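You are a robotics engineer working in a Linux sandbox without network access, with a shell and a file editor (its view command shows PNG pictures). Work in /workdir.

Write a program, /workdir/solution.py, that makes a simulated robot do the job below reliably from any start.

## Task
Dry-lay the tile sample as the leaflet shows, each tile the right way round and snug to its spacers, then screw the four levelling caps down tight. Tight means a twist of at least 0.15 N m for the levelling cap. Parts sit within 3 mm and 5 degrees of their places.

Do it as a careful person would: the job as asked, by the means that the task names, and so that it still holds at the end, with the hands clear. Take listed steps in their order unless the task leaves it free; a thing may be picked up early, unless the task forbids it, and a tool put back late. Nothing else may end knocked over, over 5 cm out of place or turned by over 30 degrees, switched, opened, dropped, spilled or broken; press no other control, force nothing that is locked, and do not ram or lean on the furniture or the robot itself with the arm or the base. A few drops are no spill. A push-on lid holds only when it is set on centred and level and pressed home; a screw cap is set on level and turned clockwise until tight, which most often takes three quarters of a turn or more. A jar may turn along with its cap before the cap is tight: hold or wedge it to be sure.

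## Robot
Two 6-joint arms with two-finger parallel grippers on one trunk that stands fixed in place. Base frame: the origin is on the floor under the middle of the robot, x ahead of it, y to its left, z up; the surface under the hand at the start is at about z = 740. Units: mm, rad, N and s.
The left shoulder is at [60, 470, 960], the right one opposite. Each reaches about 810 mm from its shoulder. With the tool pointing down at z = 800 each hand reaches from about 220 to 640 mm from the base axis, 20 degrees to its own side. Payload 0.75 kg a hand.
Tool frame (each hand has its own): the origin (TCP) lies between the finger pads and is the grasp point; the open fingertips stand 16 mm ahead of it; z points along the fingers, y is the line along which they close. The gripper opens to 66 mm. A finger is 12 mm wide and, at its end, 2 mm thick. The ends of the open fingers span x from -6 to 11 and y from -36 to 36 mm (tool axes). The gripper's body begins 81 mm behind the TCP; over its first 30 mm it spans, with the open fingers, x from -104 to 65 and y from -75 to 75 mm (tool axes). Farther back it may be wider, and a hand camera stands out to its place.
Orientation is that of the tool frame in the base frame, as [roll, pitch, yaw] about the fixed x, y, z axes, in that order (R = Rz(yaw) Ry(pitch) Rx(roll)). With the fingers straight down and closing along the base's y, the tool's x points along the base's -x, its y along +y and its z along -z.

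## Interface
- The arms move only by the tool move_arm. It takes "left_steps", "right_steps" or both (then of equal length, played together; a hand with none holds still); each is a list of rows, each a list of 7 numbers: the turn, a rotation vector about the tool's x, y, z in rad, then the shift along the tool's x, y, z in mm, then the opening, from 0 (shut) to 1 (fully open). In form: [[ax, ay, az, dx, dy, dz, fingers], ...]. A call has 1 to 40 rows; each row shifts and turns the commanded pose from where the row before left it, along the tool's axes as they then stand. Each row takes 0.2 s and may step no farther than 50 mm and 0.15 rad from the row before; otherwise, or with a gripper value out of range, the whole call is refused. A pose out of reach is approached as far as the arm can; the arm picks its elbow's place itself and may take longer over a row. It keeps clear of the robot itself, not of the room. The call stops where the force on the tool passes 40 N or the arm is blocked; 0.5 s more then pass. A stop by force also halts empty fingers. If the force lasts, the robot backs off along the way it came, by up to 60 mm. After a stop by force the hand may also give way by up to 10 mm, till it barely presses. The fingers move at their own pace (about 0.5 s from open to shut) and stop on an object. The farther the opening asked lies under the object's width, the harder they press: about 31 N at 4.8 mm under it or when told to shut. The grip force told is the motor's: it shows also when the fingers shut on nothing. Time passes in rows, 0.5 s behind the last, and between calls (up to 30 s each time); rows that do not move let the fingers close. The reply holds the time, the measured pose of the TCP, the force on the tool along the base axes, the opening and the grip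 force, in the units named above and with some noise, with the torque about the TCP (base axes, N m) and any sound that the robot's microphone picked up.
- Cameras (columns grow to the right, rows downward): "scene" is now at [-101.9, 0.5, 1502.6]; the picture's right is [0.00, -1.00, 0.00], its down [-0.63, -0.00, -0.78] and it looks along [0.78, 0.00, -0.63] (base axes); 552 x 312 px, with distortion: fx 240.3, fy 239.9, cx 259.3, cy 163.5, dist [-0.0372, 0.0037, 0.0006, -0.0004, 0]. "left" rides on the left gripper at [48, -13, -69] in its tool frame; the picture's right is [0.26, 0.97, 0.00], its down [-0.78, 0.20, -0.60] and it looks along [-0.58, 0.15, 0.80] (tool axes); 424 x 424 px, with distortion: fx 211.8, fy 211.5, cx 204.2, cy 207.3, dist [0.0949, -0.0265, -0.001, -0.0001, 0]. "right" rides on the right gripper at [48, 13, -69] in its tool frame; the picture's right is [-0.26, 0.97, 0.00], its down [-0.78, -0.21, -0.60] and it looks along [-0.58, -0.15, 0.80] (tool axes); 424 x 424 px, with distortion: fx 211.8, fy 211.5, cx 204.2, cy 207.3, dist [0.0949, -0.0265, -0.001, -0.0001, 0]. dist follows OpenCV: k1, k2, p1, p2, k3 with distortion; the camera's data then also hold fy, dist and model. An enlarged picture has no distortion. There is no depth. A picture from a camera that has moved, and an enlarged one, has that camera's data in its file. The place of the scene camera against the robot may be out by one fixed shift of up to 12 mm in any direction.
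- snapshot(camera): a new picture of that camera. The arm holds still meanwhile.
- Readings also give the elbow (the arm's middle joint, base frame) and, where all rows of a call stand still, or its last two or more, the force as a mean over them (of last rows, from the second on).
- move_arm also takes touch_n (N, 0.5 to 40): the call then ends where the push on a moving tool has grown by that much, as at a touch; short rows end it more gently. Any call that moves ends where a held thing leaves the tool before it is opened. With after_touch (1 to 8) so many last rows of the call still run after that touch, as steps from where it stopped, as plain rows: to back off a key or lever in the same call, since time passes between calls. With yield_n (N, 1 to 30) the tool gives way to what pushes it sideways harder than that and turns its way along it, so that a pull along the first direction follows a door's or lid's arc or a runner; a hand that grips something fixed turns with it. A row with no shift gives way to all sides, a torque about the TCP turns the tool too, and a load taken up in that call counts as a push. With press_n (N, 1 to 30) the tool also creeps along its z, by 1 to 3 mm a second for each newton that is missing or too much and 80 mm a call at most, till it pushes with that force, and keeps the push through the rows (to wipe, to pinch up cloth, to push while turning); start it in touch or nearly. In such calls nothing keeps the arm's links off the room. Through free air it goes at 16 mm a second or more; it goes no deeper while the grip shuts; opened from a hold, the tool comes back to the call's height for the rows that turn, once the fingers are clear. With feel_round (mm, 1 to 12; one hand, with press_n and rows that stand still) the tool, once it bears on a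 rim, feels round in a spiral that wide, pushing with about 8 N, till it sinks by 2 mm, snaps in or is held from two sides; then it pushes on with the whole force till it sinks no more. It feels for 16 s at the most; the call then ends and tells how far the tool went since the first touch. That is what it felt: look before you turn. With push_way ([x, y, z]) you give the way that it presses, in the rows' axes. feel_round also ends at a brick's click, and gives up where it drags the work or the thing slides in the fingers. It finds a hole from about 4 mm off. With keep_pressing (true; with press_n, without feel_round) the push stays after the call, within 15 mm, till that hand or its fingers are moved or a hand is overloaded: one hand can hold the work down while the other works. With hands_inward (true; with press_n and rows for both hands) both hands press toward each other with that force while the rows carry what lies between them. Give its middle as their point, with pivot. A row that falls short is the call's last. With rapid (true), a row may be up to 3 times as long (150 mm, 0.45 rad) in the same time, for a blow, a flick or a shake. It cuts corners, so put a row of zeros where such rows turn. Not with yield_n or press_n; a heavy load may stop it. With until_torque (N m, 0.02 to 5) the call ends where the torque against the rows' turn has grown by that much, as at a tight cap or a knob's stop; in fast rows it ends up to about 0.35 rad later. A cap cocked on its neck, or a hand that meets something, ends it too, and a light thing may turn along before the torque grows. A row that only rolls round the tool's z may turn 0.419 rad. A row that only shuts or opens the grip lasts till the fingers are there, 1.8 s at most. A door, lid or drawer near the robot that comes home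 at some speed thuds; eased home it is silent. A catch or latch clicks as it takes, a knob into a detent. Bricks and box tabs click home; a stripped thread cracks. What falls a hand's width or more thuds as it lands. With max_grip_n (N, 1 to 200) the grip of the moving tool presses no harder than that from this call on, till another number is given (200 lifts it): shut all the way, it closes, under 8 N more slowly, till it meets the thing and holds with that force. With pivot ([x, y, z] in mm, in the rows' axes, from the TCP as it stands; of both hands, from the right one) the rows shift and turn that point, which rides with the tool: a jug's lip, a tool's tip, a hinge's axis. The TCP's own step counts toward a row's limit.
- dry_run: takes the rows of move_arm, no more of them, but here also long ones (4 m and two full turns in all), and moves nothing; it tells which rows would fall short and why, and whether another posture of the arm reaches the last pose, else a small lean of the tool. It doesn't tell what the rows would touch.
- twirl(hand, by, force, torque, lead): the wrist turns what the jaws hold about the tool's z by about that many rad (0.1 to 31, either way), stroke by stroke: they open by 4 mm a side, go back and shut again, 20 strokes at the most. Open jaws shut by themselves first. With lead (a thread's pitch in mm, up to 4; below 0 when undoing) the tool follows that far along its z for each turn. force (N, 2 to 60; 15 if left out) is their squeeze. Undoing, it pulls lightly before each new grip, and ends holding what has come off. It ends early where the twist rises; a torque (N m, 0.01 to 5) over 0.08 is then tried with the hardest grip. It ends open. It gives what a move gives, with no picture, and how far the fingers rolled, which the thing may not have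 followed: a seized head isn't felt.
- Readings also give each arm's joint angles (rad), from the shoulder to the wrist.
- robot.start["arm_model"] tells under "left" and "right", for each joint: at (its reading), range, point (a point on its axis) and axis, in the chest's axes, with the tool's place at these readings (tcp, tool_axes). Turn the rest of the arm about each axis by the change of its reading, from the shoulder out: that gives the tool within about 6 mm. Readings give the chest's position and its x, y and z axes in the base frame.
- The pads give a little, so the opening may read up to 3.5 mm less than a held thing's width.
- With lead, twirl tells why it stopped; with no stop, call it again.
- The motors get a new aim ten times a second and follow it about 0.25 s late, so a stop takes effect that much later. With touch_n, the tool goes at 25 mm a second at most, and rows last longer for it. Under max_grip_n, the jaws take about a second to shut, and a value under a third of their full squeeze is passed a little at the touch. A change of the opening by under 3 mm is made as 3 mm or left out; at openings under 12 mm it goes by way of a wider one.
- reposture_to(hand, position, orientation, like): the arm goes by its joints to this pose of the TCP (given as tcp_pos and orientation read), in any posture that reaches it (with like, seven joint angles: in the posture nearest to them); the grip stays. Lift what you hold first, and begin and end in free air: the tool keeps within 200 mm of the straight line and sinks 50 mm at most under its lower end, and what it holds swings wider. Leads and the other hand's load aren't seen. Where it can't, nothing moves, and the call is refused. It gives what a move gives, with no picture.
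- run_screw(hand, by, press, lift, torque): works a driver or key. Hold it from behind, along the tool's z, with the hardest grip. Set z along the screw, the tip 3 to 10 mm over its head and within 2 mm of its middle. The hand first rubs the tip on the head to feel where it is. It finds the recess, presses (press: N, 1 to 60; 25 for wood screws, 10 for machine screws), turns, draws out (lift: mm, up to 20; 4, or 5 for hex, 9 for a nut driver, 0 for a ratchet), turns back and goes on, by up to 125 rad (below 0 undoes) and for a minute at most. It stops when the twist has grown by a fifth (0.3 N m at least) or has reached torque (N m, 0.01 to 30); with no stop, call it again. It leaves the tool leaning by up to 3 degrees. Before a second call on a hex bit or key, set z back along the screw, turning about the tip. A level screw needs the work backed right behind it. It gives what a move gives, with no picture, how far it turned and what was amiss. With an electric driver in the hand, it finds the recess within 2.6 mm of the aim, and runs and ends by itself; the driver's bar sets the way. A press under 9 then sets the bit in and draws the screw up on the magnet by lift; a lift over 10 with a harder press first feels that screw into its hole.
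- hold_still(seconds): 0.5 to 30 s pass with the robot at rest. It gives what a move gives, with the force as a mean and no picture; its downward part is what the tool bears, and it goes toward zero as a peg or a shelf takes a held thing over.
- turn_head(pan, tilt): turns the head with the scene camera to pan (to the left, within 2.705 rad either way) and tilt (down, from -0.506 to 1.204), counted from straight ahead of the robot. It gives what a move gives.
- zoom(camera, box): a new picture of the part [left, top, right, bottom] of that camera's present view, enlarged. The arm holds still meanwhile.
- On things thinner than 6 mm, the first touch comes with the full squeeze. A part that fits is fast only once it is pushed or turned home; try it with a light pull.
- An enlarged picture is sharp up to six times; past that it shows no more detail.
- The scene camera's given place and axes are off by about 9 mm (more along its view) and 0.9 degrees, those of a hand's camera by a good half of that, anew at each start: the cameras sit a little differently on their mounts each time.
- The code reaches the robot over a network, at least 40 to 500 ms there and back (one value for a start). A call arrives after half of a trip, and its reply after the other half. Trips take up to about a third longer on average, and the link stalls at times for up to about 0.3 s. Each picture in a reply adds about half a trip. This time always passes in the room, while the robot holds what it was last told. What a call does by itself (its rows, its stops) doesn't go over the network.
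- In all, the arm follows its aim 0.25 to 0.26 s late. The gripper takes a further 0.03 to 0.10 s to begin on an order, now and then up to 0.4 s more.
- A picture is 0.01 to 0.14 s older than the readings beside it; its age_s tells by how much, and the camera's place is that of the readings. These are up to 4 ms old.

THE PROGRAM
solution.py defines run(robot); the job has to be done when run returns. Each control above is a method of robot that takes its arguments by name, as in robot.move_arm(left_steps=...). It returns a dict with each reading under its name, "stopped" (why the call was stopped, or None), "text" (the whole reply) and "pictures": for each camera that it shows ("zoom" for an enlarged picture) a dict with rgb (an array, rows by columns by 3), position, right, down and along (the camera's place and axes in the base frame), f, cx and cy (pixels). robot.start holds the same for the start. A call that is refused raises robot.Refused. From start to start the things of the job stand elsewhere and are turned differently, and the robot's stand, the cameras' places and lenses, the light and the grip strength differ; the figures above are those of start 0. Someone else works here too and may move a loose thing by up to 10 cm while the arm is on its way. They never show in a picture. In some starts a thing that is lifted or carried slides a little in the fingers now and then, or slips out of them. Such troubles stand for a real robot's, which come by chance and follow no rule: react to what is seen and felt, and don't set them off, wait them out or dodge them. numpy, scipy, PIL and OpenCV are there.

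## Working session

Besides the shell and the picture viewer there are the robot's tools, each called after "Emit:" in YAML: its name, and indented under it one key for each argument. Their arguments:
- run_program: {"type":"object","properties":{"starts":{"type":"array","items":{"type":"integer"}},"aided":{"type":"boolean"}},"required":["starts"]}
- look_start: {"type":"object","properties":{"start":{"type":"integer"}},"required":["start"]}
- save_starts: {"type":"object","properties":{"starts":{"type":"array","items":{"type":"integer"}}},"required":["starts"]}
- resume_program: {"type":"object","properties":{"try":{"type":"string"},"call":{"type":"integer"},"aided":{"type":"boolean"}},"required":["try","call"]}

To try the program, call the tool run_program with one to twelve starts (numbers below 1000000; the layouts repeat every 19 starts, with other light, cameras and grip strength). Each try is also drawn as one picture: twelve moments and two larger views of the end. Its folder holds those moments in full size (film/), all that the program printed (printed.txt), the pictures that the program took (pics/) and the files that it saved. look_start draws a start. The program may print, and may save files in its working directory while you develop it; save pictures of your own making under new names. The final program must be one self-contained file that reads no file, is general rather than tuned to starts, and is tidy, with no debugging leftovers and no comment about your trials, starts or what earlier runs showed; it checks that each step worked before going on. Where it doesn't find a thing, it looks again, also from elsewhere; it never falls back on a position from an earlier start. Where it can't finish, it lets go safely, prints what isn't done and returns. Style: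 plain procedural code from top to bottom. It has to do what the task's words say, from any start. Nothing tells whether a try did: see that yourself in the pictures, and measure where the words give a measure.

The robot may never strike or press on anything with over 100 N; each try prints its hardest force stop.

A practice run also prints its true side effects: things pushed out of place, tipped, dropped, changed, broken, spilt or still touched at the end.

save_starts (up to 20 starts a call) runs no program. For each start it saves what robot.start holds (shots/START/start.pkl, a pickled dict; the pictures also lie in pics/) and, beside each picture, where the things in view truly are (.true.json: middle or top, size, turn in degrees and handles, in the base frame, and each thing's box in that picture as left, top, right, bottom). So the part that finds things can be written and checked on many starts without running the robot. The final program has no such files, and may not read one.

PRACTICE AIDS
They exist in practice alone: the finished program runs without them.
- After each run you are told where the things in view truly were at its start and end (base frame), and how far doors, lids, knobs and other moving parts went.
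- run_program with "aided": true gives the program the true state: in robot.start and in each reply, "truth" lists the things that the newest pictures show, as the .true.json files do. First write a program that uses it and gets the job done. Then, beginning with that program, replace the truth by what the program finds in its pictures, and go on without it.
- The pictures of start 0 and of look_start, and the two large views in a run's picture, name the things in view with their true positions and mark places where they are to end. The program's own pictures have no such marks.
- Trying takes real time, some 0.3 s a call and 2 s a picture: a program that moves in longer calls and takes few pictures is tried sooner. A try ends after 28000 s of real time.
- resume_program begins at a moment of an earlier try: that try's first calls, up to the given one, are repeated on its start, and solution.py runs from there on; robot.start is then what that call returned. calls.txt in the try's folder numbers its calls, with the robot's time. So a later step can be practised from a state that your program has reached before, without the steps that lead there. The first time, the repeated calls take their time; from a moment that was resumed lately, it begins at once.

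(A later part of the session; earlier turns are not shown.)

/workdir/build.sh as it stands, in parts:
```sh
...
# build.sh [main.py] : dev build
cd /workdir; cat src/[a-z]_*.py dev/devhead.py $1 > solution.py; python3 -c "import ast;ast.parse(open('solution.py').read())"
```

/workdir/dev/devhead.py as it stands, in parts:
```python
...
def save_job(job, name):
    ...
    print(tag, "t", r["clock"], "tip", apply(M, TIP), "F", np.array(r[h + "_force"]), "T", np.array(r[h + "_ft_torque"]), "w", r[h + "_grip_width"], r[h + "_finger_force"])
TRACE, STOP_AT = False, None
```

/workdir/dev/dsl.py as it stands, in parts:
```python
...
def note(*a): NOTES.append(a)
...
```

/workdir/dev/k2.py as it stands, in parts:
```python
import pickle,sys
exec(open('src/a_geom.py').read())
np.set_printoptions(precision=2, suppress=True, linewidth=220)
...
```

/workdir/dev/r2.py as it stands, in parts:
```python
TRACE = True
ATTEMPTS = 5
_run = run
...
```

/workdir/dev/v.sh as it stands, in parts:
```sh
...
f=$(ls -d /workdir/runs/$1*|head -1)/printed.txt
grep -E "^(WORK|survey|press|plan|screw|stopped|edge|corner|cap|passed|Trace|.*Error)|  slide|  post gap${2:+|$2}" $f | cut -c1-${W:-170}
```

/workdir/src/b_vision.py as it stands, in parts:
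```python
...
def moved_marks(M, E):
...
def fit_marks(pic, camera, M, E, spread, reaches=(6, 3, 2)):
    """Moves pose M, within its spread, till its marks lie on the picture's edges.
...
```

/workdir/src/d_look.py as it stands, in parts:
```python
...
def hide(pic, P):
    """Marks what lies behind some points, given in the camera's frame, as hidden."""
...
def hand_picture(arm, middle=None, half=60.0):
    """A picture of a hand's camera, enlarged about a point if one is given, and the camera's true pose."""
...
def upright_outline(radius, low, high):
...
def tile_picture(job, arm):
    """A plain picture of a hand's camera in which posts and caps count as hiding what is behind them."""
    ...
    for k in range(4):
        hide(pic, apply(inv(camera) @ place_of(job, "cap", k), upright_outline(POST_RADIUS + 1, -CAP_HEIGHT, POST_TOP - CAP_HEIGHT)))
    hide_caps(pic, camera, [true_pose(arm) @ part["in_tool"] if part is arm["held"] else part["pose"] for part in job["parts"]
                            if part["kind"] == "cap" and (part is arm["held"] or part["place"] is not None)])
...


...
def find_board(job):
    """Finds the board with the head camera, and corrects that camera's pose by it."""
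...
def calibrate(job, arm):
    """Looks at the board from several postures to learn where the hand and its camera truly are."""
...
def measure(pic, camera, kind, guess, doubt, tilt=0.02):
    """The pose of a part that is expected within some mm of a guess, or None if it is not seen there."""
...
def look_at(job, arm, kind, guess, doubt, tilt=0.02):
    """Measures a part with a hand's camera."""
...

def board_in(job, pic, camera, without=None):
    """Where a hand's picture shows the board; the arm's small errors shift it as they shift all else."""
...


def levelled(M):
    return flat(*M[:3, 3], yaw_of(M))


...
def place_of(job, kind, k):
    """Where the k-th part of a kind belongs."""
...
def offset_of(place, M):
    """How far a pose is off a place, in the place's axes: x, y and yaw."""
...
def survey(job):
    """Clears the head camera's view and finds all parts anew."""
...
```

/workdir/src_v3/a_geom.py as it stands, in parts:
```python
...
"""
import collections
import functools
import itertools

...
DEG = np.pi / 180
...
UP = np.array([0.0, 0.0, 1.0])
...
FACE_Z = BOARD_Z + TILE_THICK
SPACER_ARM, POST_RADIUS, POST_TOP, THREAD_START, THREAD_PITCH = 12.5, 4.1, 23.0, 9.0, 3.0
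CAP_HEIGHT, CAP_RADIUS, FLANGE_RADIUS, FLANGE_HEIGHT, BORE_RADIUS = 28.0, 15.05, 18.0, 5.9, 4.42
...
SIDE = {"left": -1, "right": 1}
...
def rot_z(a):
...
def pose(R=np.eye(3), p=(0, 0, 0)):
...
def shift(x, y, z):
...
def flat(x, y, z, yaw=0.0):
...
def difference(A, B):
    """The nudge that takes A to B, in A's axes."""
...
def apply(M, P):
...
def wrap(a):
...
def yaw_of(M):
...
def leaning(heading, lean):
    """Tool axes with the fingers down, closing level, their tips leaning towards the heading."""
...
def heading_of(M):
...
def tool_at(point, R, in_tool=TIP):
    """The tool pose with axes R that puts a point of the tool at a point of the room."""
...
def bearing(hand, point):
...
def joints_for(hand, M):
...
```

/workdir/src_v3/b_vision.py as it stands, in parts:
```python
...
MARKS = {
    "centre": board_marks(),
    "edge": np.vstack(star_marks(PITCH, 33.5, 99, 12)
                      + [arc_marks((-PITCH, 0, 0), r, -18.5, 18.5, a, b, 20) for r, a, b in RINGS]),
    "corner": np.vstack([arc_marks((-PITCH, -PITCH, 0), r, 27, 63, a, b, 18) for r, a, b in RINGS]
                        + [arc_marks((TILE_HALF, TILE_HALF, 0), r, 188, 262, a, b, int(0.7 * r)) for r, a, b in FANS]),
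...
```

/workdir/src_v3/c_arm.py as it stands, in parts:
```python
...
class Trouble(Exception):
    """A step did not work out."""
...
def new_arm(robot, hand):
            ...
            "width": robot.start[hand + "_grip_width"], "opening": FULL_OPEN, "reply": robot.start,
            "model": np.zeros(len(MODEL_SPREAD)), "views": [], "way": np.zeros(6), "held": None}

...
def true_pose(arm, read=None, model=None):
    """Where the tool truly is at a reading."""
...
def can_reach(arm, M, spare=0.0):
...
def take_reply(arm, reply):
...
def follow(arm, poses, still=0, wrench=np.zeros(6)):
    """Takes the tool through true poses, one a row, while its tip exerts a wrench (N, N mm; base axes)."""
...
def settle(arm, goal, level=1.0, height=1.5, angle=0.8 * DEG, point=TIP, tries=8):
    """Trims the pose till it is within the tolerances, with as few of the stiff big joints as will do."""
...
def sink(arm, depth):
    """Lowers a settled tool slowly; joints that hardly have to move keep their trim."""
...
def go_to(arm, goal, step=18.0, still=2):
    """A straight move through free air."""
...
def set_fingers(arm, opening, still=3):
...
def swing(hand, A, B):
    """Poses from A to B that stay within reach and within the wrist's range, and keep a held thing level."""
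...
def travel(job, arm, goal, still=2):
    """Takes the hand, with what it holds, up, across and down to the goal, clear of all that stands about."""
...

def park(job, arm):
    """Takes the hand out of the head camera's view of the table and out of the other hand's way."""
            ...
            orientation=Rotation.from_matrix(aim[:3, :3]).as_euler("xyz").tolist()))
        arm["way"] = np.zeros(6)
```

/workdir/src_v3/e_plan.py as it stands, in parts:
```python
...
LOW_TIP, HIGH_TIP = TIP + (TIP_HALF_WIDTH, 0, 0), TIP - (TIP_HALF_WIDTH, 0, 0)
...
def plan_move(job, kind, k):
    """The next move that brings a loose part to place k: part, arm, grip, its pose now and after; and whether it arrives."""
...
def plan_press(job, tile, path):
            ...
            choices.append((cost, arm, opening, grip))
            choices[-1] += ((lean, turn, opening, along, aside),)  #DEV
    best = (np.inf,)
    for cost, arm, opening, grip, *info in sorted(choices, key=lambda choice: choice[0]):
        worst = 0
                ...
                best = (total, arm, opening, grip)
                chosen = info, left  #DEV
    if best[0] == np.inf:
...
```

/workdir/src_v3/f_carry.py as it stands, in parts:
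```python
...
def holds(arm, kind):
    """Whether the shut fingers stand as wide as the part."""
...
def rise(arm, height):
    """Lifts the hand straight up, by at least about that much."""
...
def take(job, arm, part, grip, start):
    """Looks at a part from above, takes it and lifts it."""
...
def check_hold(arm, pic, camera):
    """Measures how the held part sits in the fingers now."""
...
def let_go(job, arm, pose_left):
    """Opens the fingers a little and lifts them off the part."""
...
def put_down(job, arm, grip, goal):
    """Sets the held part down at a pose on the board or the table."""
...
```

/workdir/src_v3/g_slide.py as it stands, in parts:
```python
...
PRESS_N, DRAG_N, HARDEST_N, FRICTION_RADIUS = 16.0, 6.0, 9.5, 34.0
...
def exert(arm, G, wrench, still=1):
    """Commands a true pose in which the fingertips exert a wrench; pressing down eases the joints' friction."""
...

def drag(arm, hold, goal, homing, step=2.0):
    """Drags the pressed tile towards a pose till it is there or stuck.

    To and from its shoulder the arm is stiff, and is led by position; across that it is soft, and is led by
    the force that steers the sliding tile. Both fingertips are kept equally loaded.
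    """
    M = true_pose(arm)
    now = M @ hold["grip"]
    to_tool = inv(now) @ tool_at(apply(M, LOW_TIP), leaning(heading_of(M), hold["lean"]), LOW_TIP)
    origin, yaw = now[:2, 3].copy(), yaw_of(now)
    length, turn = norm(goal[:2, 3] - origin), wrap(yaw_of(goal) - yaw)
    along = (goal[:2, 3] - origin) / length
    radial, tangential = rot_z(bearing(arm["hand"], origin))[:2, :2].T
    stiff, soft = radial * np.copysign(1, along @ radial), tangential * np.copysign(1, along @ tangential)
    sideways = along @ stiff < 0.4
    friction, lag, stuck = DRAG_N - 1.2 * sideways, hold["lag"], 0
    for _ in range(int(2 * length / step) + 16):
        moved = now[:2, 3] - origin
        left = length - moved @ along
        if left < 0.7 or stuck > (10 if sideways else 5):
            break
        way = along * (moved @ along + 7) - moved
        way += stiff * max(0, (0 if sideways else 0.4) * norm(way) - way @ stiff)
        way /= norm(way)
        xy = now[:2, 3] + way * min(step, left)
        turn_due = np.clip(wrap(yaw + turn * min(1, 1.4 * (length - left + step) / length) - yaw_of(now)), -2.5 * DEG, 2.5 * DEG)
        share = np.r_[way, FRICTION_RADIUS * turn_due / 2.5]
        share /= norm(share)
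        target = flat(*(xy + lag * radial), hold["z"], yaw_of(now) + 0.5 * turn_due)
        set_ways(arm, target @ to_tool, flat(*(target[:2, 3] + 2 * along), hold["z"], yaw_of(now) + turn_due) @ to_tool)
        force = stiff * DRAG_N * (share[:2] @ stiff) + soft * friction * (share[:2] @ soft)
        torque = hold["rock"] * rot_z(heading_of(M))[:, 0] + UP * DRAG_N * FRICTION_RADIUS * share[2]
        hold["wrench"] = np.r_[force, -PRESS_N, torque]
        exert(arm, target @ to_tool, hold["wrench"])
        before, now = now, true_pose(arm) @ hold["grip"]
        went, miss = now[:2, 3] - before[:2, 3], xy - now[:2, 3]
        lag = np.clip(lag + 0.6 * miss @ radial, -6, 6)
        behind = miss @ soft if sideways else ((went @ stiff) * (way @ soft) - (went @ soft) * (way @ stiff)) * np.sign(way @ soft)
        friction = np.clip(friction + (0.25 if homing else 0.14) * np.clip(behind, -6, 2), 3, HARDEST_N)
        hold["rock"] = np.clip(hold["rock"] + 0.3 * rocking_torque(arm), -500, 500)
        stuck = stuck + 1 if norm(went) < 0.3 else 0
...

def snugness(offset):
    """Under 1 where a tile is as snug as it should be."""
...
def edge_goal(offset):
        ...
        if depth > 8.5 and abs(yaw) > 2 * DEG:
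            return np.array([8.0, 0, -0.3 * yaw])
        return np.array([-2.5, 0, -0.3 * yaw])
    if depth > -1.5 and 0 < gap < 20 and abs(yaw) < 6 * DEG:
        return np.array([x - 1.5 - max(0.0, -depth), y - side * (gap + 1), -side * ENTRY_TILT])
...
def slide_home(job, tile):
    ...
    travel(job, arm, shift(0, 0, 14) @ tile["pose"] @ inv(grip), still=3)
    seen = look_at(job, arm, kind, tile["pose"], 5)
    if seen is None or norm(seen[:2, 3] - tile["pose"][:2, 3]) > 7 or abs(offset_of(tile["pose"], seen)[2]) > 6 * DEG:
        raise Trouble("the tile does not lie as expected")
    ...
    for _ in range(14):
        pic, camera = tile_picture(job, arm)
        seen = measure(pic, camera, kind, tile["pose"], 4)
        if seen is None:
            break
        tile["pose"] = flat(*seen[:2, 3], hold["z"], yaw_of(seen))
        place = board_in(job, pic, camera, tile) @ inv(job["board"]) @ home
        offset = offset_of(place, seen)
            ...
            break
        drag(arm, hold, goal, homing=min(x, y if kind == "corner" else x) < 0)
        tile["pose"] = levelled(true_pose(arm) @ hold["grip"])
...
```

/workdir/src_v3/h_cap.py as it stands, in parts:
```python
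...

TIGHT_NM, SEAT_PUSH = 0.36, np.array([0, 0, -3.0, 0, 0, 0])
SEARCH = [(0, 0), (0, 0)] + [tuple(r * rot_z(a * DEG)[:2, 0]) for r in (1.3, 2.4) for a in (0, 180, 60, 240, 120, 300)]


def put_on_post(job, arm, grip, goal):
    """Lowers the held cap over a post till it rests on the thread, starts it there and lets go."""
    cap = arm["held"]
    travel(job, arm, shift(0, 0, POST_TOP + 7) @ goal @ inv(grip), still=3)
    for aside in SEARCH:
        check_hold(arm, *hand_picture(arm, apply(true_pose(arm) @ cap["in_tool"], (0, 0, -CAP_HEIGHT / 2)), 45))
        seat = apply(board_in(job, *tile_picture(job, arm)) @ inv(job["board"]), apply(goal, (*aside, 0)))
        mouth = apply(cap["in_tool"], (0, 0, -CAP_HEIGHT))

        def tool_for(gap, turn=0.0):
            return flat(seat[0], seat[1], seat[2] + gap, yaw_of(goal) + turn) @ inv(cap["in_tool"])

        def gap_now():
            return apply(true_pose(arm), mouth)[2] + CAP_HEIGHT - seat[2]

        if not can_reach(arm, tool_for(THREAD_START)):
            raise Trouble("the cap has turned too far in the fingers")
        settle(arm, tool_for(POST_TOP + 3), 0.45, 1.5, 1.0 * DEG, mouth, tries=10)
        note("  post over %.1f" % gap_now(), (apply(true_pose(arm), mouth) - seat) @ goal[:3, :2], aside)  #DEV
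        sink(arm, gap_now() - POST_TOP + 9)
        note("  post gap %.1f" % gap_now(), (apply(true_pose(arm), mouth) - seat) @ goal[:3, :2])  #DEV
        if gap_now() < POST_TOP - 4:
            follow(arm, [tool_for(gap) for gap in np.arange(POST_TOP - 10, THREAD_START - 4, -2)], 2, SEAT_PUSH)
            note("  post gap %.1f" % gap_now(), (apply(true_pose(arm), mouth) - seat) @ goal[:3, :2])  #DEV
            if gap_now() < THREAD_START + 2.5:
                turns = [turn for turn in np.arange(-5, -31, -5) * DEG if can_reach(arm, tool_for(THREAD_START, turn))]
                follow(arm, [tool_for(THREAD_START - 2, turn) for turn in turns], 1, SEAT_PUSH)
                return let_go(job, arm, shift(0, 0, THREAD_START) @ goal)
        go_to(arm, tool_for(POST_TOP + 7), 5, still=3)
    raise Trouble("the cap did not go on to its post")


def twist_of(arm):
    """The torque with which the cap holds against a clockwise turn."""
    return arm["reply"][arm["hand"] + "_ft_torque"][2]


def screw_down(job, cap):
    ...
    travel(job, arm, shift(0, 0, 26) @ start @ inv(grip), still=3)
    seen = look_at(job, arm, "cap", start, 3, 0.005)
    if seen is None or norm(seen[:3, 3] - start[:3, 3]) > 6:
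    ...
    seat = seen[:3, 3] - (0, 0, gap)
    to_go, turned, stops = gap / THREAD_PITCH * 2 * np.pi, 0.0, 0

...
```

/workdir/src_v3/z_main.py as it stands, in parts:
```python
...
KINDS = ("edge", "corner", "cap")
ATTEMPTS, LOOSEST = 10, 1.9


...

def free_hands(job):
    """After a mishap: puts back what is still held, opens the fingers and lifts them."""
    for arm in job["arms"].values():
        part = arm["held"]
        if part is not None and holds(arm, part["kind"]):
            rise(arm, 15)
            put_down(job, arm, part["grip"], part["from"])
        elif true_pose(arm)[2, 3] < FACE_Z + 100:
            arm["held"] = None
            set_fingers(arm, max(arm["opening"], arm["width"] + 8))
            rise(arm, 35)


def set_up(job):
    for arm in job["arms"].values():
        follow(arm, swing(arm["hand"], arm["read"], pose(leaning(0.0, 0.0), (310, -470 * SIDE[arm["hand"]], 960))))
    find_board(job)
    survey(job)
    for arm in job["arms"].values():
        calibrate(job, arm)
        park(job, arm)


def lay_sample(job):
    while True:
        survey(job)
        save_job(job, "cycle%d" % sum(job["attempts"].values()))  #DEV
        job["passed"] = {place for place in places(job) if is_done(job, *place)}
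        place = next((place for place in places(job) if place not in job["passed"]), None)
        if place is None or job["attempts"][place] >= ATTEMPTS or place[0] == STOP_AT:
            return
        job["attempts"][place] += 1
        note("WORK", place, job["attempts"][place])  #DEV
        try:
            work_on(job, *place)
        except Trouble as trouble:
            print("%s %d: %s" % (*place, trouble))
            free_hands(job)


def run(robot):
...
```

```bash
cd /workdir; python3 - <<'E'
p='src/d_look.py'; s=open(p).read()
old=s[s.index('def board_in('):s.index('def levelled(')]
new='''def board_in(job, arm, pic, camera, without=None):
    """How a hand's picture shows the board displaced; the arm's small errors displace all else alike."""
    laid = [moved_marks(inv(job["board"]) @ part["pose"], MARKS[part["kind"]]) for part in job["parts"]
            if part["kind"] != "cap" and part is not without and (part["kind"], part["place"]) in job["passed"]]
    B, hit, cov = fit_marks(pic, camera, arm["displaced"] @ job["board"], np.vstack([MARKS["centre"]] + laid),
                            (1.2, 1.2, 1.2, 0.006, 0.006, 0.006), (7, 4, 2.5, 2))
    note("  board", hit.sum(), difference(job["board"], B) * [1, 1, 1, 57, 57, 57], np.sqrt(np.diag(cov))[:3])  #DEV
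    arm["displaced"] = B @ inv(job["board"])
    return arm["displaced"]


'''
s=s.replace(old,new)
s=s.replace('''        hide(pic, apply(inv(camera) @ place_of(job, "cap", k), upright_outline(POST_RADIUS + 1, -CAP_HEIGHT, POST_TOP - CAP_HEIGHT)))
''','''        post = inv(camera) @ arm["displaced"] @ place_of(job, "cap", k) @ shift(0, 0, -CAP_HEIGHT)
        hide(pic, apply(post, upright_outline(POST_RADIUS + 0.6, 0, POST_TOP)))
''')
open(p,'w').write(s)

p='src/c_arm.py'; s=open(p).read()
s=s.replace('''"way": np.zeros(6), "held": None}''','''"way": np.zeros(6), "held": None,
            "displaced": np.eye(4)}''')
s=s.replace('''        arm["way"] = np.zeros(6)
''','''        arm.update(way=np.zeros(6), displaced=np.eye(4))
''')
open(p,'w').write(s)

p='src/g_slide.py'; s=open(p).read()
old=s[s.index('def drag('):s.index('def snugness(')]
new='''def drag(arm, hold, goal, homing, step=2.0):
    """Drags the pressed tile towards a pose till it is there or stuck.

    To and from its shoulder the arm is stiff; across that it is soft. A drag mainly in the stiff direction is led
    by position and steered by force; any other is led by force and kept on its line by position. Both
    fingertips are kept equally loaded.
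    """
    M = true_pose(arm)
    now = M @ hold["grip"]
    to_tool = inv(now) @ tool_at(apply(M, LOW_TIP), leaning(heading_of(M), hold["lean"]), LOW_TIP)
    origin, yaw = now[:2, 3].copy(), yaw_of(now)
    length, turn = norm(goal[:2, 3] - origin), wrap(yaw_of(goal) - yaw)
    along = (goal[:2, 3] - origin) / length
    radial, tangential = rot_z(bearing(arm["hand"], origin))[:2, :2].T
    stiff, soft = radial * np.copysign(1, along @ radial), tangential * np.copysign(1, along @ tangential)
    by_force = along @ stiff < (0.75 if homing else 0.4)
    friction, lag, stuck = DRAG_N - 1.2 * (by_force and not homing), hold["lag"], 0
    for _ in range(int(2 * length / step) + 16):
        done = (now[:2, 3] - origin) @ along
        ahead = min(step, length - done)
        if ahead < 0.7 or stuck > (10 if by_force else 5):
            break
        on_line = origin + along * done
        way = 7 * along + on_line - now[:2, 3]
        way += stiff * max(0, (0 if by_force else 0.4) * norm(way) - way @ stiff)
        way /= norm(way)
        xy = on_line + 0.6 * ahead * along if by_force else now[:2, 3] + ahead * way
        turn_due = np.clip(wrap(yaw + turn * min(1, 1.4 * (done + step) / length) - yaw_of(now)), -2.5 * DEG, 2.5 * DEG)
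        share = np.r_[way, FRICTION_RADIUS * turn_due / 2.5]
        share /= norm(share)
        target = flat(*(xy + lag * radial), hold["z"], yaw_of(now) + 0.5 * turn_due)
        set_ways(arm, target @ to_tool, flat(*(target[:2, 3] + 2 * along), hold["z"], yaw_of(now) + turn_due) @ to_tool)
        force = stiff * DRAG_N * (share[:2] @ stiff) + soft * friction * (share[:2] @ soft)
        torque = hold["rock"] * rot_z(heading_of(M))[:, 0] + UP * DRAG_N * FRICTION_RADIUS * share[2]
        hold["wrench"] = np.r_[force, -PRESS_N, torque]
        exert(arm, target @ to_tool, hold["wrench"])
        before, now = now, true_pose(arm) @ hold["grip"]
        went, miss = now[:2, 3] - before[:2, 3], xy - now[:2, 3]
        if by_force:
            behind, miss = 0.6 * ahead - went @ along, miss - along * (miss @ along)
        else:
            behind = ((went @ stiff) * (way @ soft) - (went @ soft) * (way @ stiff)) * np.sign(way @ soft)
        lag = np.clip(lag + 0.6 * miss @ radial, -6, 6)
        friction = np.clip(friction + (0.3 if homing else 0.2 if by_force else 0.14) * np.clip(behind, -6, 2), 3, HARDEST_N)
        hold["rock"] = np.clip(hold["rock"] + 0.3 * rocking_torque(arm), -500, 500)
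        stuck = stuck + 1 if norm(went) < 0.3 else 0
        if TRACE: B = rot_z(bearing(arm["hand"], now[:3, 3])).T; note("     at", offset_of(hold["place"], now) * [1, 1, 57.3], "lag %.1f fr %.1f" % (lag, friction), "F", B @ arm["reply"][arm["hand"] + "_force"], "ur %.2f" % (way @ radial), "FP"[not by_force], "rock %.0f %.0f roll %.2f" % (hold["rock"], rocking_torque(arm), true_pose(arm)[2, 1] / DEG))  #DEV
    if not (stuck or homing):
        hold["lag"] = np.clip((hold["lag"] + lag) / 3, -2, 2)


'''
s=s.replace(old,new)
s=s.replace('''            return np.array([8.0, 0, -0.3 * yaw])
        return np.array([-2.5, 0, -0.3 * yaw])
''','''            return np.array([7.0, 0, -0.3 * yaw])
        return np.array([x - 4.5 if abs(yaw) > 2 * DEG and x < 11 else -2.5, 0, -0.3 * yaw])
''')
s=s.replace('''    seen = look_at(job, arm, kind, tile["pose"], 5)
    if seen is None or norm(seen[:2, 3] - tile["pose"][:2, 3]) > 7''','''    pic, camera = tile_picture(job, arm)
    seen = measure(pic, camera, kind, board_in(job, arm, pic, camera, tile) @ tile["pose"], 5)
    if seen is None or norm(seen[:2, 3] - tile["pose"][:2, 3]) > 7''')
s=s.replace('''place = board_in(job, pic, camera, tile) @ inv(job["board"]) @ home''','''place = board_in(job, arm, pic, camera, tile) @ home''')
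s=s.replace('''homing=min(x, y if kind == "corner" else x) < 0)''','''homing=min(x, y) < 0 if kind == "corner" else x < min(6.5, offset[0] - 3))''')
open(p,'w').write(s)

p='src/h_cap.py'; s=open(p).read()
s=s.replace('''board_in(job, *tile_picture(job, arm)) @ inv(job["board"])''','''board_in(job, arm, *tile_picture(job, arm))''')
old=s[s.index('    seen = look_at(job, arm, "cap", start, 3, 0.005)'):s.index('    to_go, turned, stops')]
s=s.replace(old,'''    seat = (board_in(job, arm, *tile_picture(job, arm)) @ place_of(job, "cap", cap["place"]))[:3, 3]
''')
open(p,'w').write(s)
E
cat > dev/x2.py <<'E'
TRACE = False
def trial(job, arm, grip, goal, variant):
    cap = arm["held"]
    closed, bias = variant
    go_to(arm, flat(*goal[:2, 3], goal[2, 3] + POST_TOP + 9, yaw_of(goal)) @ inv(cap["in_tool"]), 5, still=3)
    check_hold(arm, *hand_picture(arm, apply(true_pose(arm) @ cap["in_tool"], (0, 0, -CAP_HEIGHT / 2)), 45))
    seat = apply(board_in(job, arm, *tile_picture(job, arm)), apply(goal, (bias, 0, 0)))
    mouth = apply(cap["in_tool"], (0, 0, -CAP_HEIGHT))
    tool_for = lambda gap: flat(seat[0], seat[1], seat[2] + gap, yaw_of(goal)) @ inv(cap["in_tool"])
    gap_now = lambda: apply(true_pose(arm), mouth)[2] + CAP_HEIGHT - seat[2]
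    off = lambda: (apply(true_pose(arm), mouth) - seat) @ goal[:3, :2]
    tilt = difference(grip, cap["in_tool"])[4] / DEG
    if not can_reach(arm, tool_for(THREAD_START + 5)) or abs(tilt) > 9: return None
    t0 = arm["reply"]["clock"]
    if closed:
        for again in range(3):
            settle(arm, tool_for(POST_TOP + 9), 0.7, 1.5, 1.0 * DEG, mouth, tries=3)
            for _ in range(10):
                if gap_now() < POST_TOP + 2.8: break
                settle(arm, tool_for(gap_now() - 1.6), 0.45, 0.7, 1.0 * DEG, mouth, tries=1)
                print("      down %.1f" % gap_now(), off())
            if norm(off()) < 0.7: break
    else:
        settle(arm, tool_for(POST_TOP + 3), 0.45, 1.5, 1.0 * DEG, mouth, tries=10)
    over, g0 = off(), gap_now()
    sink(arm, gap_now() - POST_TOP + 7)
    print("TRIAL", variant, arm["hand"], "lean %.0f tilt %.1f" % (np.arccos(-grip[2, 2]) / DEG, tilt), "over %.1f" % g0, over, "end %.1f" % gap_now(), off(), "IN" if gap_now() < POST_TOP - 3 else "blocked", "dt %.0f" % (arm["reply"]["clock"] - t0))
    go_to(arm, shift(0, 0, 14) @ true_pose(arm), 4, still=1)
    return True
def run(robot):
    job = {"robot": robot, "arms": {hand: new_arm(robot, hand) for hand in SIDE}, "parts": [],
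           "attempts": collections.Counter(), "passed": set(), "tight": set()}
    try:
        set_up(job)
        variants = itertools.cycle([(False, -1.0), (True, -0.3), (True, -1.0)])
        for k in (0, 3, 1, 2):
            n = 0
            for _ in range(4):
                if n >= 9: break
                survey(job)
                try:
                    part, arm, grip, start, goal, arrives = plan_move(job, "cap", k)
                    take(job, arm, part, grip, start)
                    if not arrives:
                        put_down(job, arm, grip, goal); continue
                    travel(job, arm, shift(0, 0, POST_TOP + 9) @ goal @ inv(grip), still=1)
                    while n < 9 and trial(job, arm, grip, goal, next(variants)): n += 1
                except Trouble as t: print("trouble", t)
                free_hands(job)
    finally:
        print("\n" * 3000)
E
./build.sh dev/x2.py
```

```text
(no output)
```

Emit:
run_program:
  starts: [5,2]
  aided: true

```text
start 5: the program ran to its end; ended at 999 s after 773 calls; force stops 0; side effects: none; picture: runs/033_start5/film.png
truly, at the start (base frame, mm): edge tile middle [435.0, 120.0, 748.0], turned -44.0 degrees; corner tile middle [512.0, 308.0, 748.0], turned -91.0 degrees; edge tile middle [404.0, -504.0, 748.0], turned 77.0 degrees; corner tile middle [390.0, -330.0, 748.0], turned 35.0 degrees; edge tile middle [426.0, 215.0, 748.0], turned -172.0 degrees; corner tile middle [554.0, 162.0, 748.0], turned -5.0 degrees; edge tile middle [537.0, -331.0, 748.0], turned 60.0 degrees; corner tile middle [510.0, -451.0, 748.0], turned -154.0 degrees; levelling cap middle [607.0, 334.0, 754.0], turned -64.0 degrees; levelling cap middle [558.0, 84.0, 754.0],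 turned -37.0 degrees; levelling cap middle [663.0, -248.0, 754.0], turned 63.0 degrees; levelling cap middle [729.0, -368.0, 754.0], turned -161.0 degrees
truly, at the end (base frame, mm): edge tile middle [435.0, 120.0, 748.0], turned -44.0 degrees; corner tile middle [512.0, 308.0, 748.0], turned -91.0 degrees; edge tile middle [404.0, -504.0, 748.0], turned 77.0 degrees; corner tile middle [390.0, -330.0, 748.0], turned 35.0 degrees; edge tile middle [426.0, 215.0, 748.0], turned -172.0 degrees; corner tile middle [554.0, 162.0, 748.0], turned -5.0 degrees; edge tile middle [537.0, -331.0, 748.0], turned 60.0 degrees; corner tile middle [510.0, -451.0, 748.0], turned -154.0 degrees; levelling cap middle [607.0, 334.0, 754.0], turned -64.0 degrees; levelling cap middle [558.0, 84.0, 754.0], turned -37.0 degrees; levelling cap middle [672.0, -246.0, 754.0], turned 51.0 degrees; levelling cap middle [729.0, -368.0, 754.0], turned -161.0 degrees; leaflet middle [815.0, -16.0, 873.0], turned -90.0 degrees

start 2: the program ran to its end; ended at 1177 s after 750 calls; force stops 0; side effects: none; picture: runs/033_start2/film.png
truly, at the start (base frame, mm): edge tile middle [441.0, 226.0, 748.0], turned -69.0 degrees; corner tile middle [430.0, 331.0, 748.0], turned 89.0 degrees; edge tile middle [391.0, -320.0, 748.0], turned -108.0 degrees; corner tile middle [422.0, -177.0, 748.0], turned -104.0 degrees; edge tile middle [539.0, 443.0, 748.0], turned 155.0 degrees; corner tile middle [557.0, 234.0, 748.0], turned -24.0 degrees; edge tile middle [567.0, -175.0, 748.0], turned -180.0 degrees; corner tile middle [525.0, -345.0, 748.0], turned -53.0 degrees; levelling cap middle [548.0, 351.0, 754.0], turned -60.0 degrees; levelling cap middle [647.0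, 209.0, 754.0], turned 35.0 degrees; levelling cap middle [702.0, -241.0, 754.0], turned -179.0 degrees; levelling cap middle [663.0, -306.0, 754.0], turned -39.0 degrees
truly, at the end (base frame, mm): edge tile middle [441.0, 226.0, 748.0], turned -69.0 degrees; corner tile middle [430.0, 331.0, 748.0], turned 89.0 degrees; edge tile middle [391.0, -320.0, 748.0], turned -108.0 degrees; corner tile middle [422.0, -177.0, 748.0], turned -104.0 degrees; edge tile middle [539.0, 443.0, 748.0], turned 155.0 degrees; corner tile middle [557.0, 234.0, 748.0], turned -24.0 degrees; edge tile middle [567.0, -175.0, 748.0], turned -180.0 degrees; corner tile middle [525.0, -345.0, 748.0], turned -53.0 degrees; levelling cap middle [549.0, 353.0, 754.0], turned -61.0 degrees; levelling cap middle [650.0, 209.0, 754.0], turned 37.0 degrees; levelling cap middle [702.0, -241.0, 754.0], turned -179.0 degrees; levelling cap middle [665.0, -304.0, 754.0], turned -38.0 degrees; leaflet middle [810.0, 23.0, 873.0], turned -96.0 degrees
```

```bash
cd /workdir; for r in 033_start5 033_start2; do grep -E "^(TRIAL|plan|trouble|survey)" runs/$r/printed.txt | cut -c1-140; done
```

```text
survey EEEEKKKKCCCC min share 1.00
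survey EEEEKKKKCCCC min share 1.00
plan cap 0 cost 23.0 of 16.7 right arrives [ 647.73 -246.43]
TRIAL (False, -1.0) right lean 35 tilt 0.8 over 26.8 [-0.22 -0.75] end 16.9 [0.33 0.14] IN dt 14
TRIAL (True, -0.3) right lean 35 tilt 0.7 over 24.9 [0.18 0.21] end 16.1 [-0.23  0.18] IN dt 22
TRIAL (True, -1.0) right lean 35 tilt 0.5 over 24.2 [-0.97 -0.88] end 16.0 [0.5 0.1] IN dt 35
TRIAL (False, -1.0) right lean 35 tilt 0.7 over 24.7 [-0.48  0.95] end 21.2 [1.1  0.91] blocked dt 14
TRIAL (True, -0.3) right lean 35 tilt 0.6 over 25.4 [-0.12  0.41] end 17.0 [-0.19 -0.31] IN dt 38
TRIAL (True, -1.0) right lean 35 tilt 0.6 over 25.3 [-0.4  -0.56] end 18.6 [ 0.8  -0.63] IN dt 8
TRIAL (False, -1.0) right lean 35 tilt 0.7 over 24.1 [-0.88 -0.62] end 21.4 [ 1.5  -0.64] blocked dt 14
TRIAL (True, -0.3) right lean 35 tilt 0.6 over 24.8 [-0.36  0.36] end 15.4 [0.13 0.51] IN dt 22
TRIAL (True, -1.0) right lean 35 tilt 0.8 over 25.8 [ 0.15 -0.18] end 17.3 [-0.02  0.06] IN dt 8
survey EEEEKKKKCCCC min share 1.00
plan cap 3 cost 24.7 of 13.8 right arrives [ 649.85 -245.65]
TRIAL (False, -1.0) right lean 30 tilt 0.4 over 25.4 [-1.34 -1.43] end 19.8 [ 1.27 -0.84] IN dt 14
TRIAL (True, -0.3) right lean 30 tilt 0.5 over 25.7 [0.02 0.48] end 15.6 [-0.73 -0.58] IN dt 13
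TRIAL (True, -1.0) right lean 30 tilt 0.4 over 24.5 [0.28 0.02] end 16.5 [0.17 0.07] IN dt 22
TRIAL (False, -1.0) right lean 30 tilt 0.2 over 25.4 [-1.12 -0.34] end 18.5 [ 0.12 -0.05] IN dt 14
TRIAL (True, -0.3) right lean 30 tilt 0.0 over 24.0 [-0.52 -0.13] end 16.8 [-0.42  0.06] IN dt 14
TRIAL (True, -1.0) right lean 30 tilt -0.1 over 25.2 [-0.39  0.58] end 16.6 [0.28 0.52] IN dt 12
TRIAL (False, -1.0) right lean 30 tilt -0.1 over 26.3 [0.11 0.19] end 17.8 [0.69 0.42] IN dt 10
TRIAL (True, -0.3) right lean 30 tilt -0.2 over 25.7 [-0.27 -0.43] end 15.4 [-0.1  -0.46] IN dt 12
TRIAL (True, -1.0) right lean 30 tilt -0.1 over 25.3 [-0.17 -0.08] end 17.4 [ 0.25 -0.16] IN dt 13
survey EEEEKKKKCCCC min share 1.00
plan cap 1 cost 25.6 of 13.7 right arrives [ 652.14 -243.59]
TRIAL (False, -1.0) right lean 30 tilt 0.5 over 24.2 [-0.86  1.14] end 19.2 [1.47 0.54] IN dt 14
TRIAL (True, -0.3) right lean 30 tilt 0.4 over 24.4 [-0.57  0.25] end 17.1 [-0.63  0.51] IN dt 10
TRIAL (True, -1.0) right lean 30 tilt 0.5 over 25.6 [-0.18 -0.67] end 15.9 [0.21 0.23] IN dt 22
TRIAL (False, -1.0) right lean 30 tilt 0.2 over 26.6 [0.12 0.1 ] end 23.1 [ 4.02 -0.34] blocked dt 4
TRIAL (True, -0.3) right lean 30 tilt 1.3 over 25.1 [0.17 0.38] end 22.1 [1.73 0.29] blocked dt 21
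TRIAL (True, -1.0) right lean 30 tilt 1.6 over 24.9 [0.03 0.29] end 16.9 [0.08 0.42] IN dt 22
TRIAL (False, -1.0) right lean 30 tilt 1.7 over 26.3 [0.19 0.1 ] end 16.9 [ 0.88 -0.07] IN dt 4
TRIAL (True, -0.3) right lean 30 tilt 1.5 over 25.7 [-0.35 -0.08] end 16.2 [ 0.11 -0.36] IN dt 12
TRIAL (True, -1.0) right lean 30 tilt 1.6 over 24.3 [-0.64 -0.02] end 17.4 [0.24 0.36] IN dt 32
survey EEEEKKKKCCCC min share 1.00
plan cap 2 cost 27.0 of 13.4 right arrives [ 654.1  -244.24]
TRIAL (False, -1.0) right lean 30 tilt -0.1 over 24.5 [-0.49  0.88] end 22.7 [2.88 0.57] blocked dt 14
TRIAL (True, -0.3) right lean 30 tilt -0.1 over 24.9 [-1.95  0.25] end 18.2 [-0.73  0.11] IN dt 31
TRIAL (True, -1.0) right lean 30 tilt -0.3 over 25.1 [-0.67  0.37] end 16.0 [ 0.09 -0.24] IN dt 28
TRIAL (False, -1.0) right lean 30 tilt -0.2 over 24.6 [-0.37 -1.47] end 21.9 [ 1.85 -0.46] blocked dt 14
TRIAL (True, -0.3) right lean 30 tilt -0.2 over 24.4 [-0.2  -0.62] end 16.8 [ 0.27 -0.55] IN dt 11
TRIAL (True, -1.0) right lean 30 tilt -0.3 over 25.4 [-0.99  0.11] end 21.6 [1.22 1.1 ] blocked dt 33
TRIAL (False, -1.0) right lean 30 tilt -0.1 over 26.2 [0.9  0.39] end 15.3 [0.21 0.44] IN dt 14
TRIAL (True, -0.3) right lean 30 tilt -0.1 over 23.4 [0.1  0.55] end 22.2 [1.33 0.42] blocked dt 10
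TRIAL (True, -1.0) right lean 30 tilt 0.1 over 25.1 [-0.61  0.03] end 16.0 [-0.16  0.18] IN dt 14
survey EEEEKKKKCCCC min share 1.00
survey EEEEKKKKCCCC min share 1.00
plan cap 0 cost 18.3 of 16.6 left arrives [665.85 231.99]
TRIAL (False, -1.0) left lean 30 tilt 0.6 over 28.0 [-0.07  0.16] end 15.3 [ 0.35 -0.33] IN dt 18
TRIAL (True, -0.3) left lean 30 tilt 0.6 over 25.3 [-0.42  0.13] end 22.8 [ 2.23 -0.59] blocked dt 16
TRIAL (True, -1.0) left lean 30 tilt 0.6 over 25.7 [-0.35  0.53] end 18.6 [0.47 0.96] IN dt 13
TRIAL (False, -1.0) left lean 30 tilt 0.6 over 24.8 [-0.51  0.19] end 19.1 [0.68 0.09] IN dt 17
TRIAL (True, -0.3) left lean 30 tilt 0.6 over 24.6 [-0.15  0.43] end 17.3 [-0.51  0.51] IN dt 34
TRIAL (True, -1.0) left lean 30 tilt 0.6 over 25.8 [0.35 0.72] end 13.9 [0.17 0.13] IN dt 43
TRIAL (False, -1.0) left lean 30 tilt 0.5 over 27.1 [ 1.21 -1.27] end 23.1 [ 2.78 -1.29] blocked dt 18
TRIAL (True, -0.3) left lean 30 tilt 0.5 over 22.8 [-0.57 -0.31] end 15.3 [-0.83 -0.34] IN dt 13
TRIAL (True, -1.0) left lean 30 tilt 0.5 over 24.6 [ 0.28 -0.24] end 15.6 [0.2  0.25] IN dt 32
survey EEEEKKKKCCCC min share 1.00
plan cap 3 cost 27.8 of 24.9 right arrives [ 685.92 -284.19]
TRIAL (False, -1.0) right lean 40 tilt 0.4 over 24.7 [-0.77 -0.78] end 18.2 [ 0.31 -0.25] IN dt 18
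TRIAL (True, -0.3) right lean 40 tilt 0.4 over 25.8 [-0.48  0.13] end 14.4 [-0.49 -0.35] IN dt 15
TRIAL (True, -1.0) right lean 40 tilt -0.4 over 25.2 [0.  0.3] end 18.6 [ 0.63 -0.21] IN dt 11
TRIAL (False, -1.0) right lean 40 tilt -0.4 over 27.1 [0.15 0.17] end 16.8 [-0.02  0.27] IN dt 18
TRIAL (True, -0.3) right lean 40 tilt -0.5 over 24.5 [-0.38 -0.52] end 15.0 [-0.59 -0.1 ] IN dt 26
TRIAL (True, -1.0) right lean 40 tilt -0.8 over 24.6 [-0.52 -0.14] end 15.9 [ 0.24 -0.54] IN dt 24
TRIAL (False, -1.0) right lean 40 tilt -1.0 over 25.4 [0.91 1.03] end 22.0 [1.77 0.23] blocked dt 18
TRIAL (True, -0.3) right lean 40 tilt -0.9 over 26.9 [-0.59  0.18] end 13.4 [0.03 0.19] IN dt 28
TRIAL (True, -1.0) right lean 40 tilt -1.5 over 25.6 [-0.11 -0.38] end 17.4 [ 0.29 -0.59] IN dt 11
survey EEEEKKKKCCCC min share 1.00
plan cap 1 cost 13.7 of 13.7 left arrives [565.21 373.12]
TRIAL (False, -1.0) left lean 15 tilt 1.3 over 27.6 [ 0.82 -0.38] end 15.2 [ 0.03 -0.32] IN dt 18
TRIAL (True, -0.3) left lean 15 tilt 1.3 over 25.5 [ 0.18 -0.36] end 16.7 [-0.11  0.  ] IN dt 11
TRIAL (True, -1.0) left lean 15 tilt 1.3 over 25.5 [0.58 0.2 ] end 16.5 [0.41 0.08] IN dt 23
TRIAL (False, -1.0) left lean 15 tilt 1.4 over 25.7 [0.02 0.16] end 16.9 [0.75 0.21] IN dt 6
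TRIAL (True, -0.3) left lean 15 tilt 1.3 over 25.4 [-0.54 -0.31] end 16.6 [0.01 0.49] IN dt 12
TRIAL (True, -1.0) left lean 15 tilt 1.3 over 25.4 [ 0.38 -0.47] end 18.0 [0.4  0.25] IN dt 14
TRIAL (False, -1.0) left lean 15 tilt 1.4 over 27.1 [1.17 0.32] end 14.2 [0.33 0.51] IN dt 18
TRIAL (True, -0.3) left lean 15 tilt 1.3 over 25.7 [ 0.07 -0.42] end 14.4 [-0.07  0.59] IN dt 19
TRIAL (True, -1.0) left lean 15 tilt 1.3 over 24.3 [-1.26 -0.09] end 17.6 [0.27 0.16] IN dt 36
survey EEEEKKKKCCCC min share 1.00
plan cap 2 cost 18.4 of 14.9 left arrives [566.83 373.24]
TRIAL (False, -1.0) left lean 30 tilt 0.8 over 24.6 [-0.09  0.28] end 19.7 [ 1.7  -0.21] IN dt 18
TRIAL (True, -0.3) left lean 30 tilt 0.7 over 23.5 [-0.68 -0.13] end 15.7 [-0.56 -0.06] IN dt 16
TRIAL (True, -1.0) left lean 30 tilt 0.7 over 23.9 [-0.18 -0.03] end 18.1 [ 0.44 -0.31] IN dt 16
TRIAL (False, -1.0) left lean 30 tilt 0.7 over 24.7 [0.08 0.29] end 20.1 [ 1.16 -0.44] blocked dt 13
TRIAL (True, -0.3) left lean 30 tilt 0.6 over 25.1 [-1.45 -0.43] end 14.1 [-0.45 -0.37] IN dt 45
TRIAL (True, -1.0) left lean 30 tilt 0.4 over 22.2 [-0.3  -0.25] end 18.1 [0.44 0.29] IN dt 28
TRIAL (False, -1.0) left lean 30 tilt 0.4 over 25.5 [0.26 0.23] end 20.6 [ 1.09 -0.32] blocked dt 18
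TRIAL (True, -0.3) left lean 30 tilt 0.4 over 25.7 [-0.19  0.67] end 18.4 [0.86 0.21] IN dt 29
TRIAL (True, -1.0) left lean 30 tilt 0.4 over 23.4 [ 0.05 -0.68] end 16.1 [ 0.03 -0.48] IN dt 17
```

```bash
cd /workdir; python3 - <<'E'
p='src/h_cap.py'; s=open(p).read()
old=s[s.index('TIGHT_NM, SEAT_PUSH'):s.index('def twist_of(')]
new='''TIGHT_NM, SEAT_PUSH = 0.36, np.array([0, 0, -3.0, 0, 0, 0])
# A cap that touches the post slides away from the arm, so the search begins a little short of it.
SEARCH = [(-0.9, 0)] * 3 + [(-0.9, 0) + r * rot_z(a * DEG)[:2, 0] for r in (1.2, 2.2) for a in (0, 180, 60, 240, 120, 300)]


def mouth_of(arm):
    """Where the middle of the held cap's foot is."""
    return apply(true_pose(arm) @ arm["held"]["in_tool"], (0, 0, -CAP_HEIGHT))


def cap_over(arm, foot, gap, turn=0.0):
    """The tool pose that holds the cap's foot at a height over a pose."""
    return foot @ flat(0, 0, gap + CAP_HEIGHT, turn) @ inv(arm["held"]["in_tool"])


def creep_down(arm, foot):
    """Brings the held cap down to just over the post in small steps, so that no joint has to turn back at the end."""
    mouth = apply(arm["held"]["in_tool"], (0, 0, -CAP_HEIGHT))
    for _ in range(3):
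        settle(arm, cap_over(arm, foot, POST_TOP + 9), 0.7, 1.5, DEG, mouth, tries=3)
        for _ in range(10):
            gap = mouth_of(arm)[2] - foot[2, 3]
            if gap < POST_TOP + 2.8:
                break
            settle(arm, cap_over(arm, foot, gap - 1.6), 0.45, 0.7, DEG, mouth, tries=1)
        if norm(mouth_of(arm)[:2] - foot[:2, 3]) < 0.8:
            break


def put_on_post(job, arm, grip, goal):
    """Lowers the held cap over a post till it rests on the thread, starts it there and lets go."""
    travel(job, arm, shift(0, 0, POST_TOP + 9) @ goal @ inv(grip), still=3)
    for aside in SEARCH:
        check_hold(arm, *hand_picture(arm, mouth_of(arm) + UP * CAP_HEIGHT / 2, 45))
        post = levelled(board_in(job, arm, *tile_picture(job, arm)) @ goal @ shift(0, 0, -CAP_HEIGHT))
        if not can_reach(arm, cap_over(arm, post, THREAD_START)):
            raise Trouble("the cap has turned too far in the fingers")
        creep_down(arm, post @ shift(*aside, 0))
        note("  post over", apply(inv(post), mouth_of(arm)), np.array(aside))  #DEV
        sink(arm, mouth_of(arm)[2] - post[2, 3] - POST_TOP + 7)
        note("  post gap", apply(inv(post), mouth_of(arm)))  #DEV
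        if mouth_of(arm)[2] - post[2, 3] < POST_TOP - 2.8:
            follow(arm, [cap_over(arm, post, gap) for gap in np.arange(POST_TOP - 8, THREAD_START - 3, -2)], 2, SEAT_PUSH)
            note("  post gap", apply(inv(post), mouth_of(arm)))  #DEV
            if mouth_of(arm)[2] - post[2, 3] < THREAD_START + 5:
                turns = [turn for turn in np.arange(-5, -31, -5) * DEG if can_reach(arm, cap_over(arm, post, THREAD_START, turn))]
                follow(arm, [cap_over(arm, post, THREAD_START - 2, turn) for turn in turns], 1, SEAT_PUSH)
                return let_go(job, arm, shift(0, 0, THREAD_START) @ goal)
        go_to(arm, cap_over(arm, post, POST_TOP + 9), 5, still=3)
    raise Trouble("the cap did not go on to its post")


'''
s=s.replace(old,new)
open(p,'w').write(s)

p='src/z_main.py'; s=open(p).read()
old=s[s.index('def free_hands('):]
new='''def free_hands(job):
    """After a mishap: puts back what is still held, opens the fingers and lifts them."""
    for arm in job["arms"].values():
        part = arm["held"]
        set_fingers(arm, arm["opening"], 2)
        if part is not None and holds(arm, part["kind"]):
            with contextlib.suppress(Trouble):
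                rise(arm, 15)
                put_down(job, arm, part["grip"], part["from"])
        arm["held"] = None
        set_fingers(arm, max(arm["opening"], arm["width"] + 8))
        if true_pose(arm)[2, 3] < FACE_Z + 100:
            with contextlib.suppress(Trouble):
                rise(arm, 35)


def set_up(job):
    for arm in job["arms"].values():
        follow(arm, swing(arm["hand"], arm["read"], parking(arm["hand"])))
    find_board(job)
    survey(job)
    for arm in job["arms"].values():
        calibrate(job, arm)
        park(job, arm)


def lay_sample(job):
    """Looks at the table and works on the first place that is not done, till all are or one cannot be."""
    for _ in range(ROUNDS):
        try:
            survey(job)
            save_job(job, "cycle%d" % sum(job["attempts"].values()))  #DEV
            job["passed"] = {place for place in places(job) if is_done(job, *place)}
            place = next((place for place in places(job) if place not in job["passed"]), None)
            if place is None or job["attempts"][place] >= ATTEMPTS:
                return
            job["attempts"][place] += 1
            note("WORK", place, job["attempts"][place])  #DEV
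            work_on(job, *place)
        except Trouble as trouble:
            print("Trying anew: %s." % trouble)
            free_hands(job)


def run(robot):
    job = {"robot": robot, "arms": {hand: new_arm(robot, hand) for hand in SIDE}, "parts": [],
           "attempts": collections.Counter(), "passed": set(), "tight": set()}
    try:
        set_up(job)
        lay_sample(job)
    except (Trouble, robot.Refused) as trouble:
        print("Giving up: %s." % trouble)
        free_hands(job)
    undone = [PLACE_NAMES[kind] % SIDES[kind == "edge"][k] for kind in KINDS for k in range(4) if (kind, k) not in job["passed"]]
    print("Not done: %s." % ", ".join(undone) if undone else "All eight tiles are laid and all four caps are tight.")
    note("passed", dict(job["attempts"]))  #DEV
'''
s=s.replace(old,new)
s=s.replace('''ATTEMPTS, LOOSEST = 10, 1.9
''','''PLACE_NAMES = {"edge": "laying the %s edge tile", "corner": "laying the %s corner tile", "cap": "tightening the %s cap"}
SIDES = ("far left", "near left", "near right", "far right"), ("far", "left", "near", "right")
ATTEMPTS, ROUNDS, LOOSEST = 12, 90, 1.9
''')
open(p,'w').write(s)

p='src/c_arm.py'; s=open(p).read()
old=s[s.index('def park('):]
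new='''def parking(hand):
    """A pose out of the head camera's view of the table and out of the other hand's way."""
    return pose(leaning(0.0, 0.0), (310, -470 * SIDE[hand], 960))


def park(job, arm):
    """Parks the hand, and commands that pose outright so that the sum of its steps starts afresh."""
    robot, hand = job["robot"], arm["hand"]
    if norm(true_pose(arm)[:3, 3] - parking(hand)[:3, 3]) > 60:
        travel(job, arm, parking(hand), still=0)
        aim = arm["aim"]
        note("  park lag", (joints_for(arm["hand"], aim) - joints_for(arm["hand"], arm["read"])) / DEG)  #DEV
        with contextlib.suppress(robot.Refused):
            take_reply(arm, robot.reposture_to(hand=hand, position=aim[:3, 3].tolist(), like=arm["reply"][hand + "_joint angles"],
                                               orientation=Rotation.from_matrix(aim[:3, :3]).as_euler("xyz").tolist()))
        arm.update(way=np.zeros(6), displaced=np.eye(4))
'''
s=s.replace(old,new)
open(p,'w').write(s)
p='src/a_geom.py'; s=open(p).read()
s=s.replace("import collections\n","import collections\nimport contextlib\n")
open(p,'w').write(s)
p='src/e_plan.py'; s=open(p).read()
s=s.replace('''            choices[-1] += ((lean, turn, opening, along, aside),)  #DEV
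''','''            INFO[id(grip)] = (lean, turn, opening, along, aside)  #DEV
''').replace("for cost, arm, opening, grip, *info in sorted","for cost, arm, opening, grip in sorted").replace("chosen = info, left  #DEV","chosen = INFO[id(grip)], left  #DEV")
open(p,'w').write(s)
p='dev/devhead.py'; s=open(p).read()
s=s.replace("TRACE, STOP_AT = False, None","TRACE, INFO = False, {}")
open(p,'w').write(s)
E
sed -i 's/^ATTEMPTS = 5/ATTEMPTS = 7/' dev/r2.py; sed -i 's/|edge|corner|cap|passed/|Trying|Giving|Not done|All eight|passed/' dev/v.sh; ./build.sh dev/r2.py
```

```text
(no output)
```

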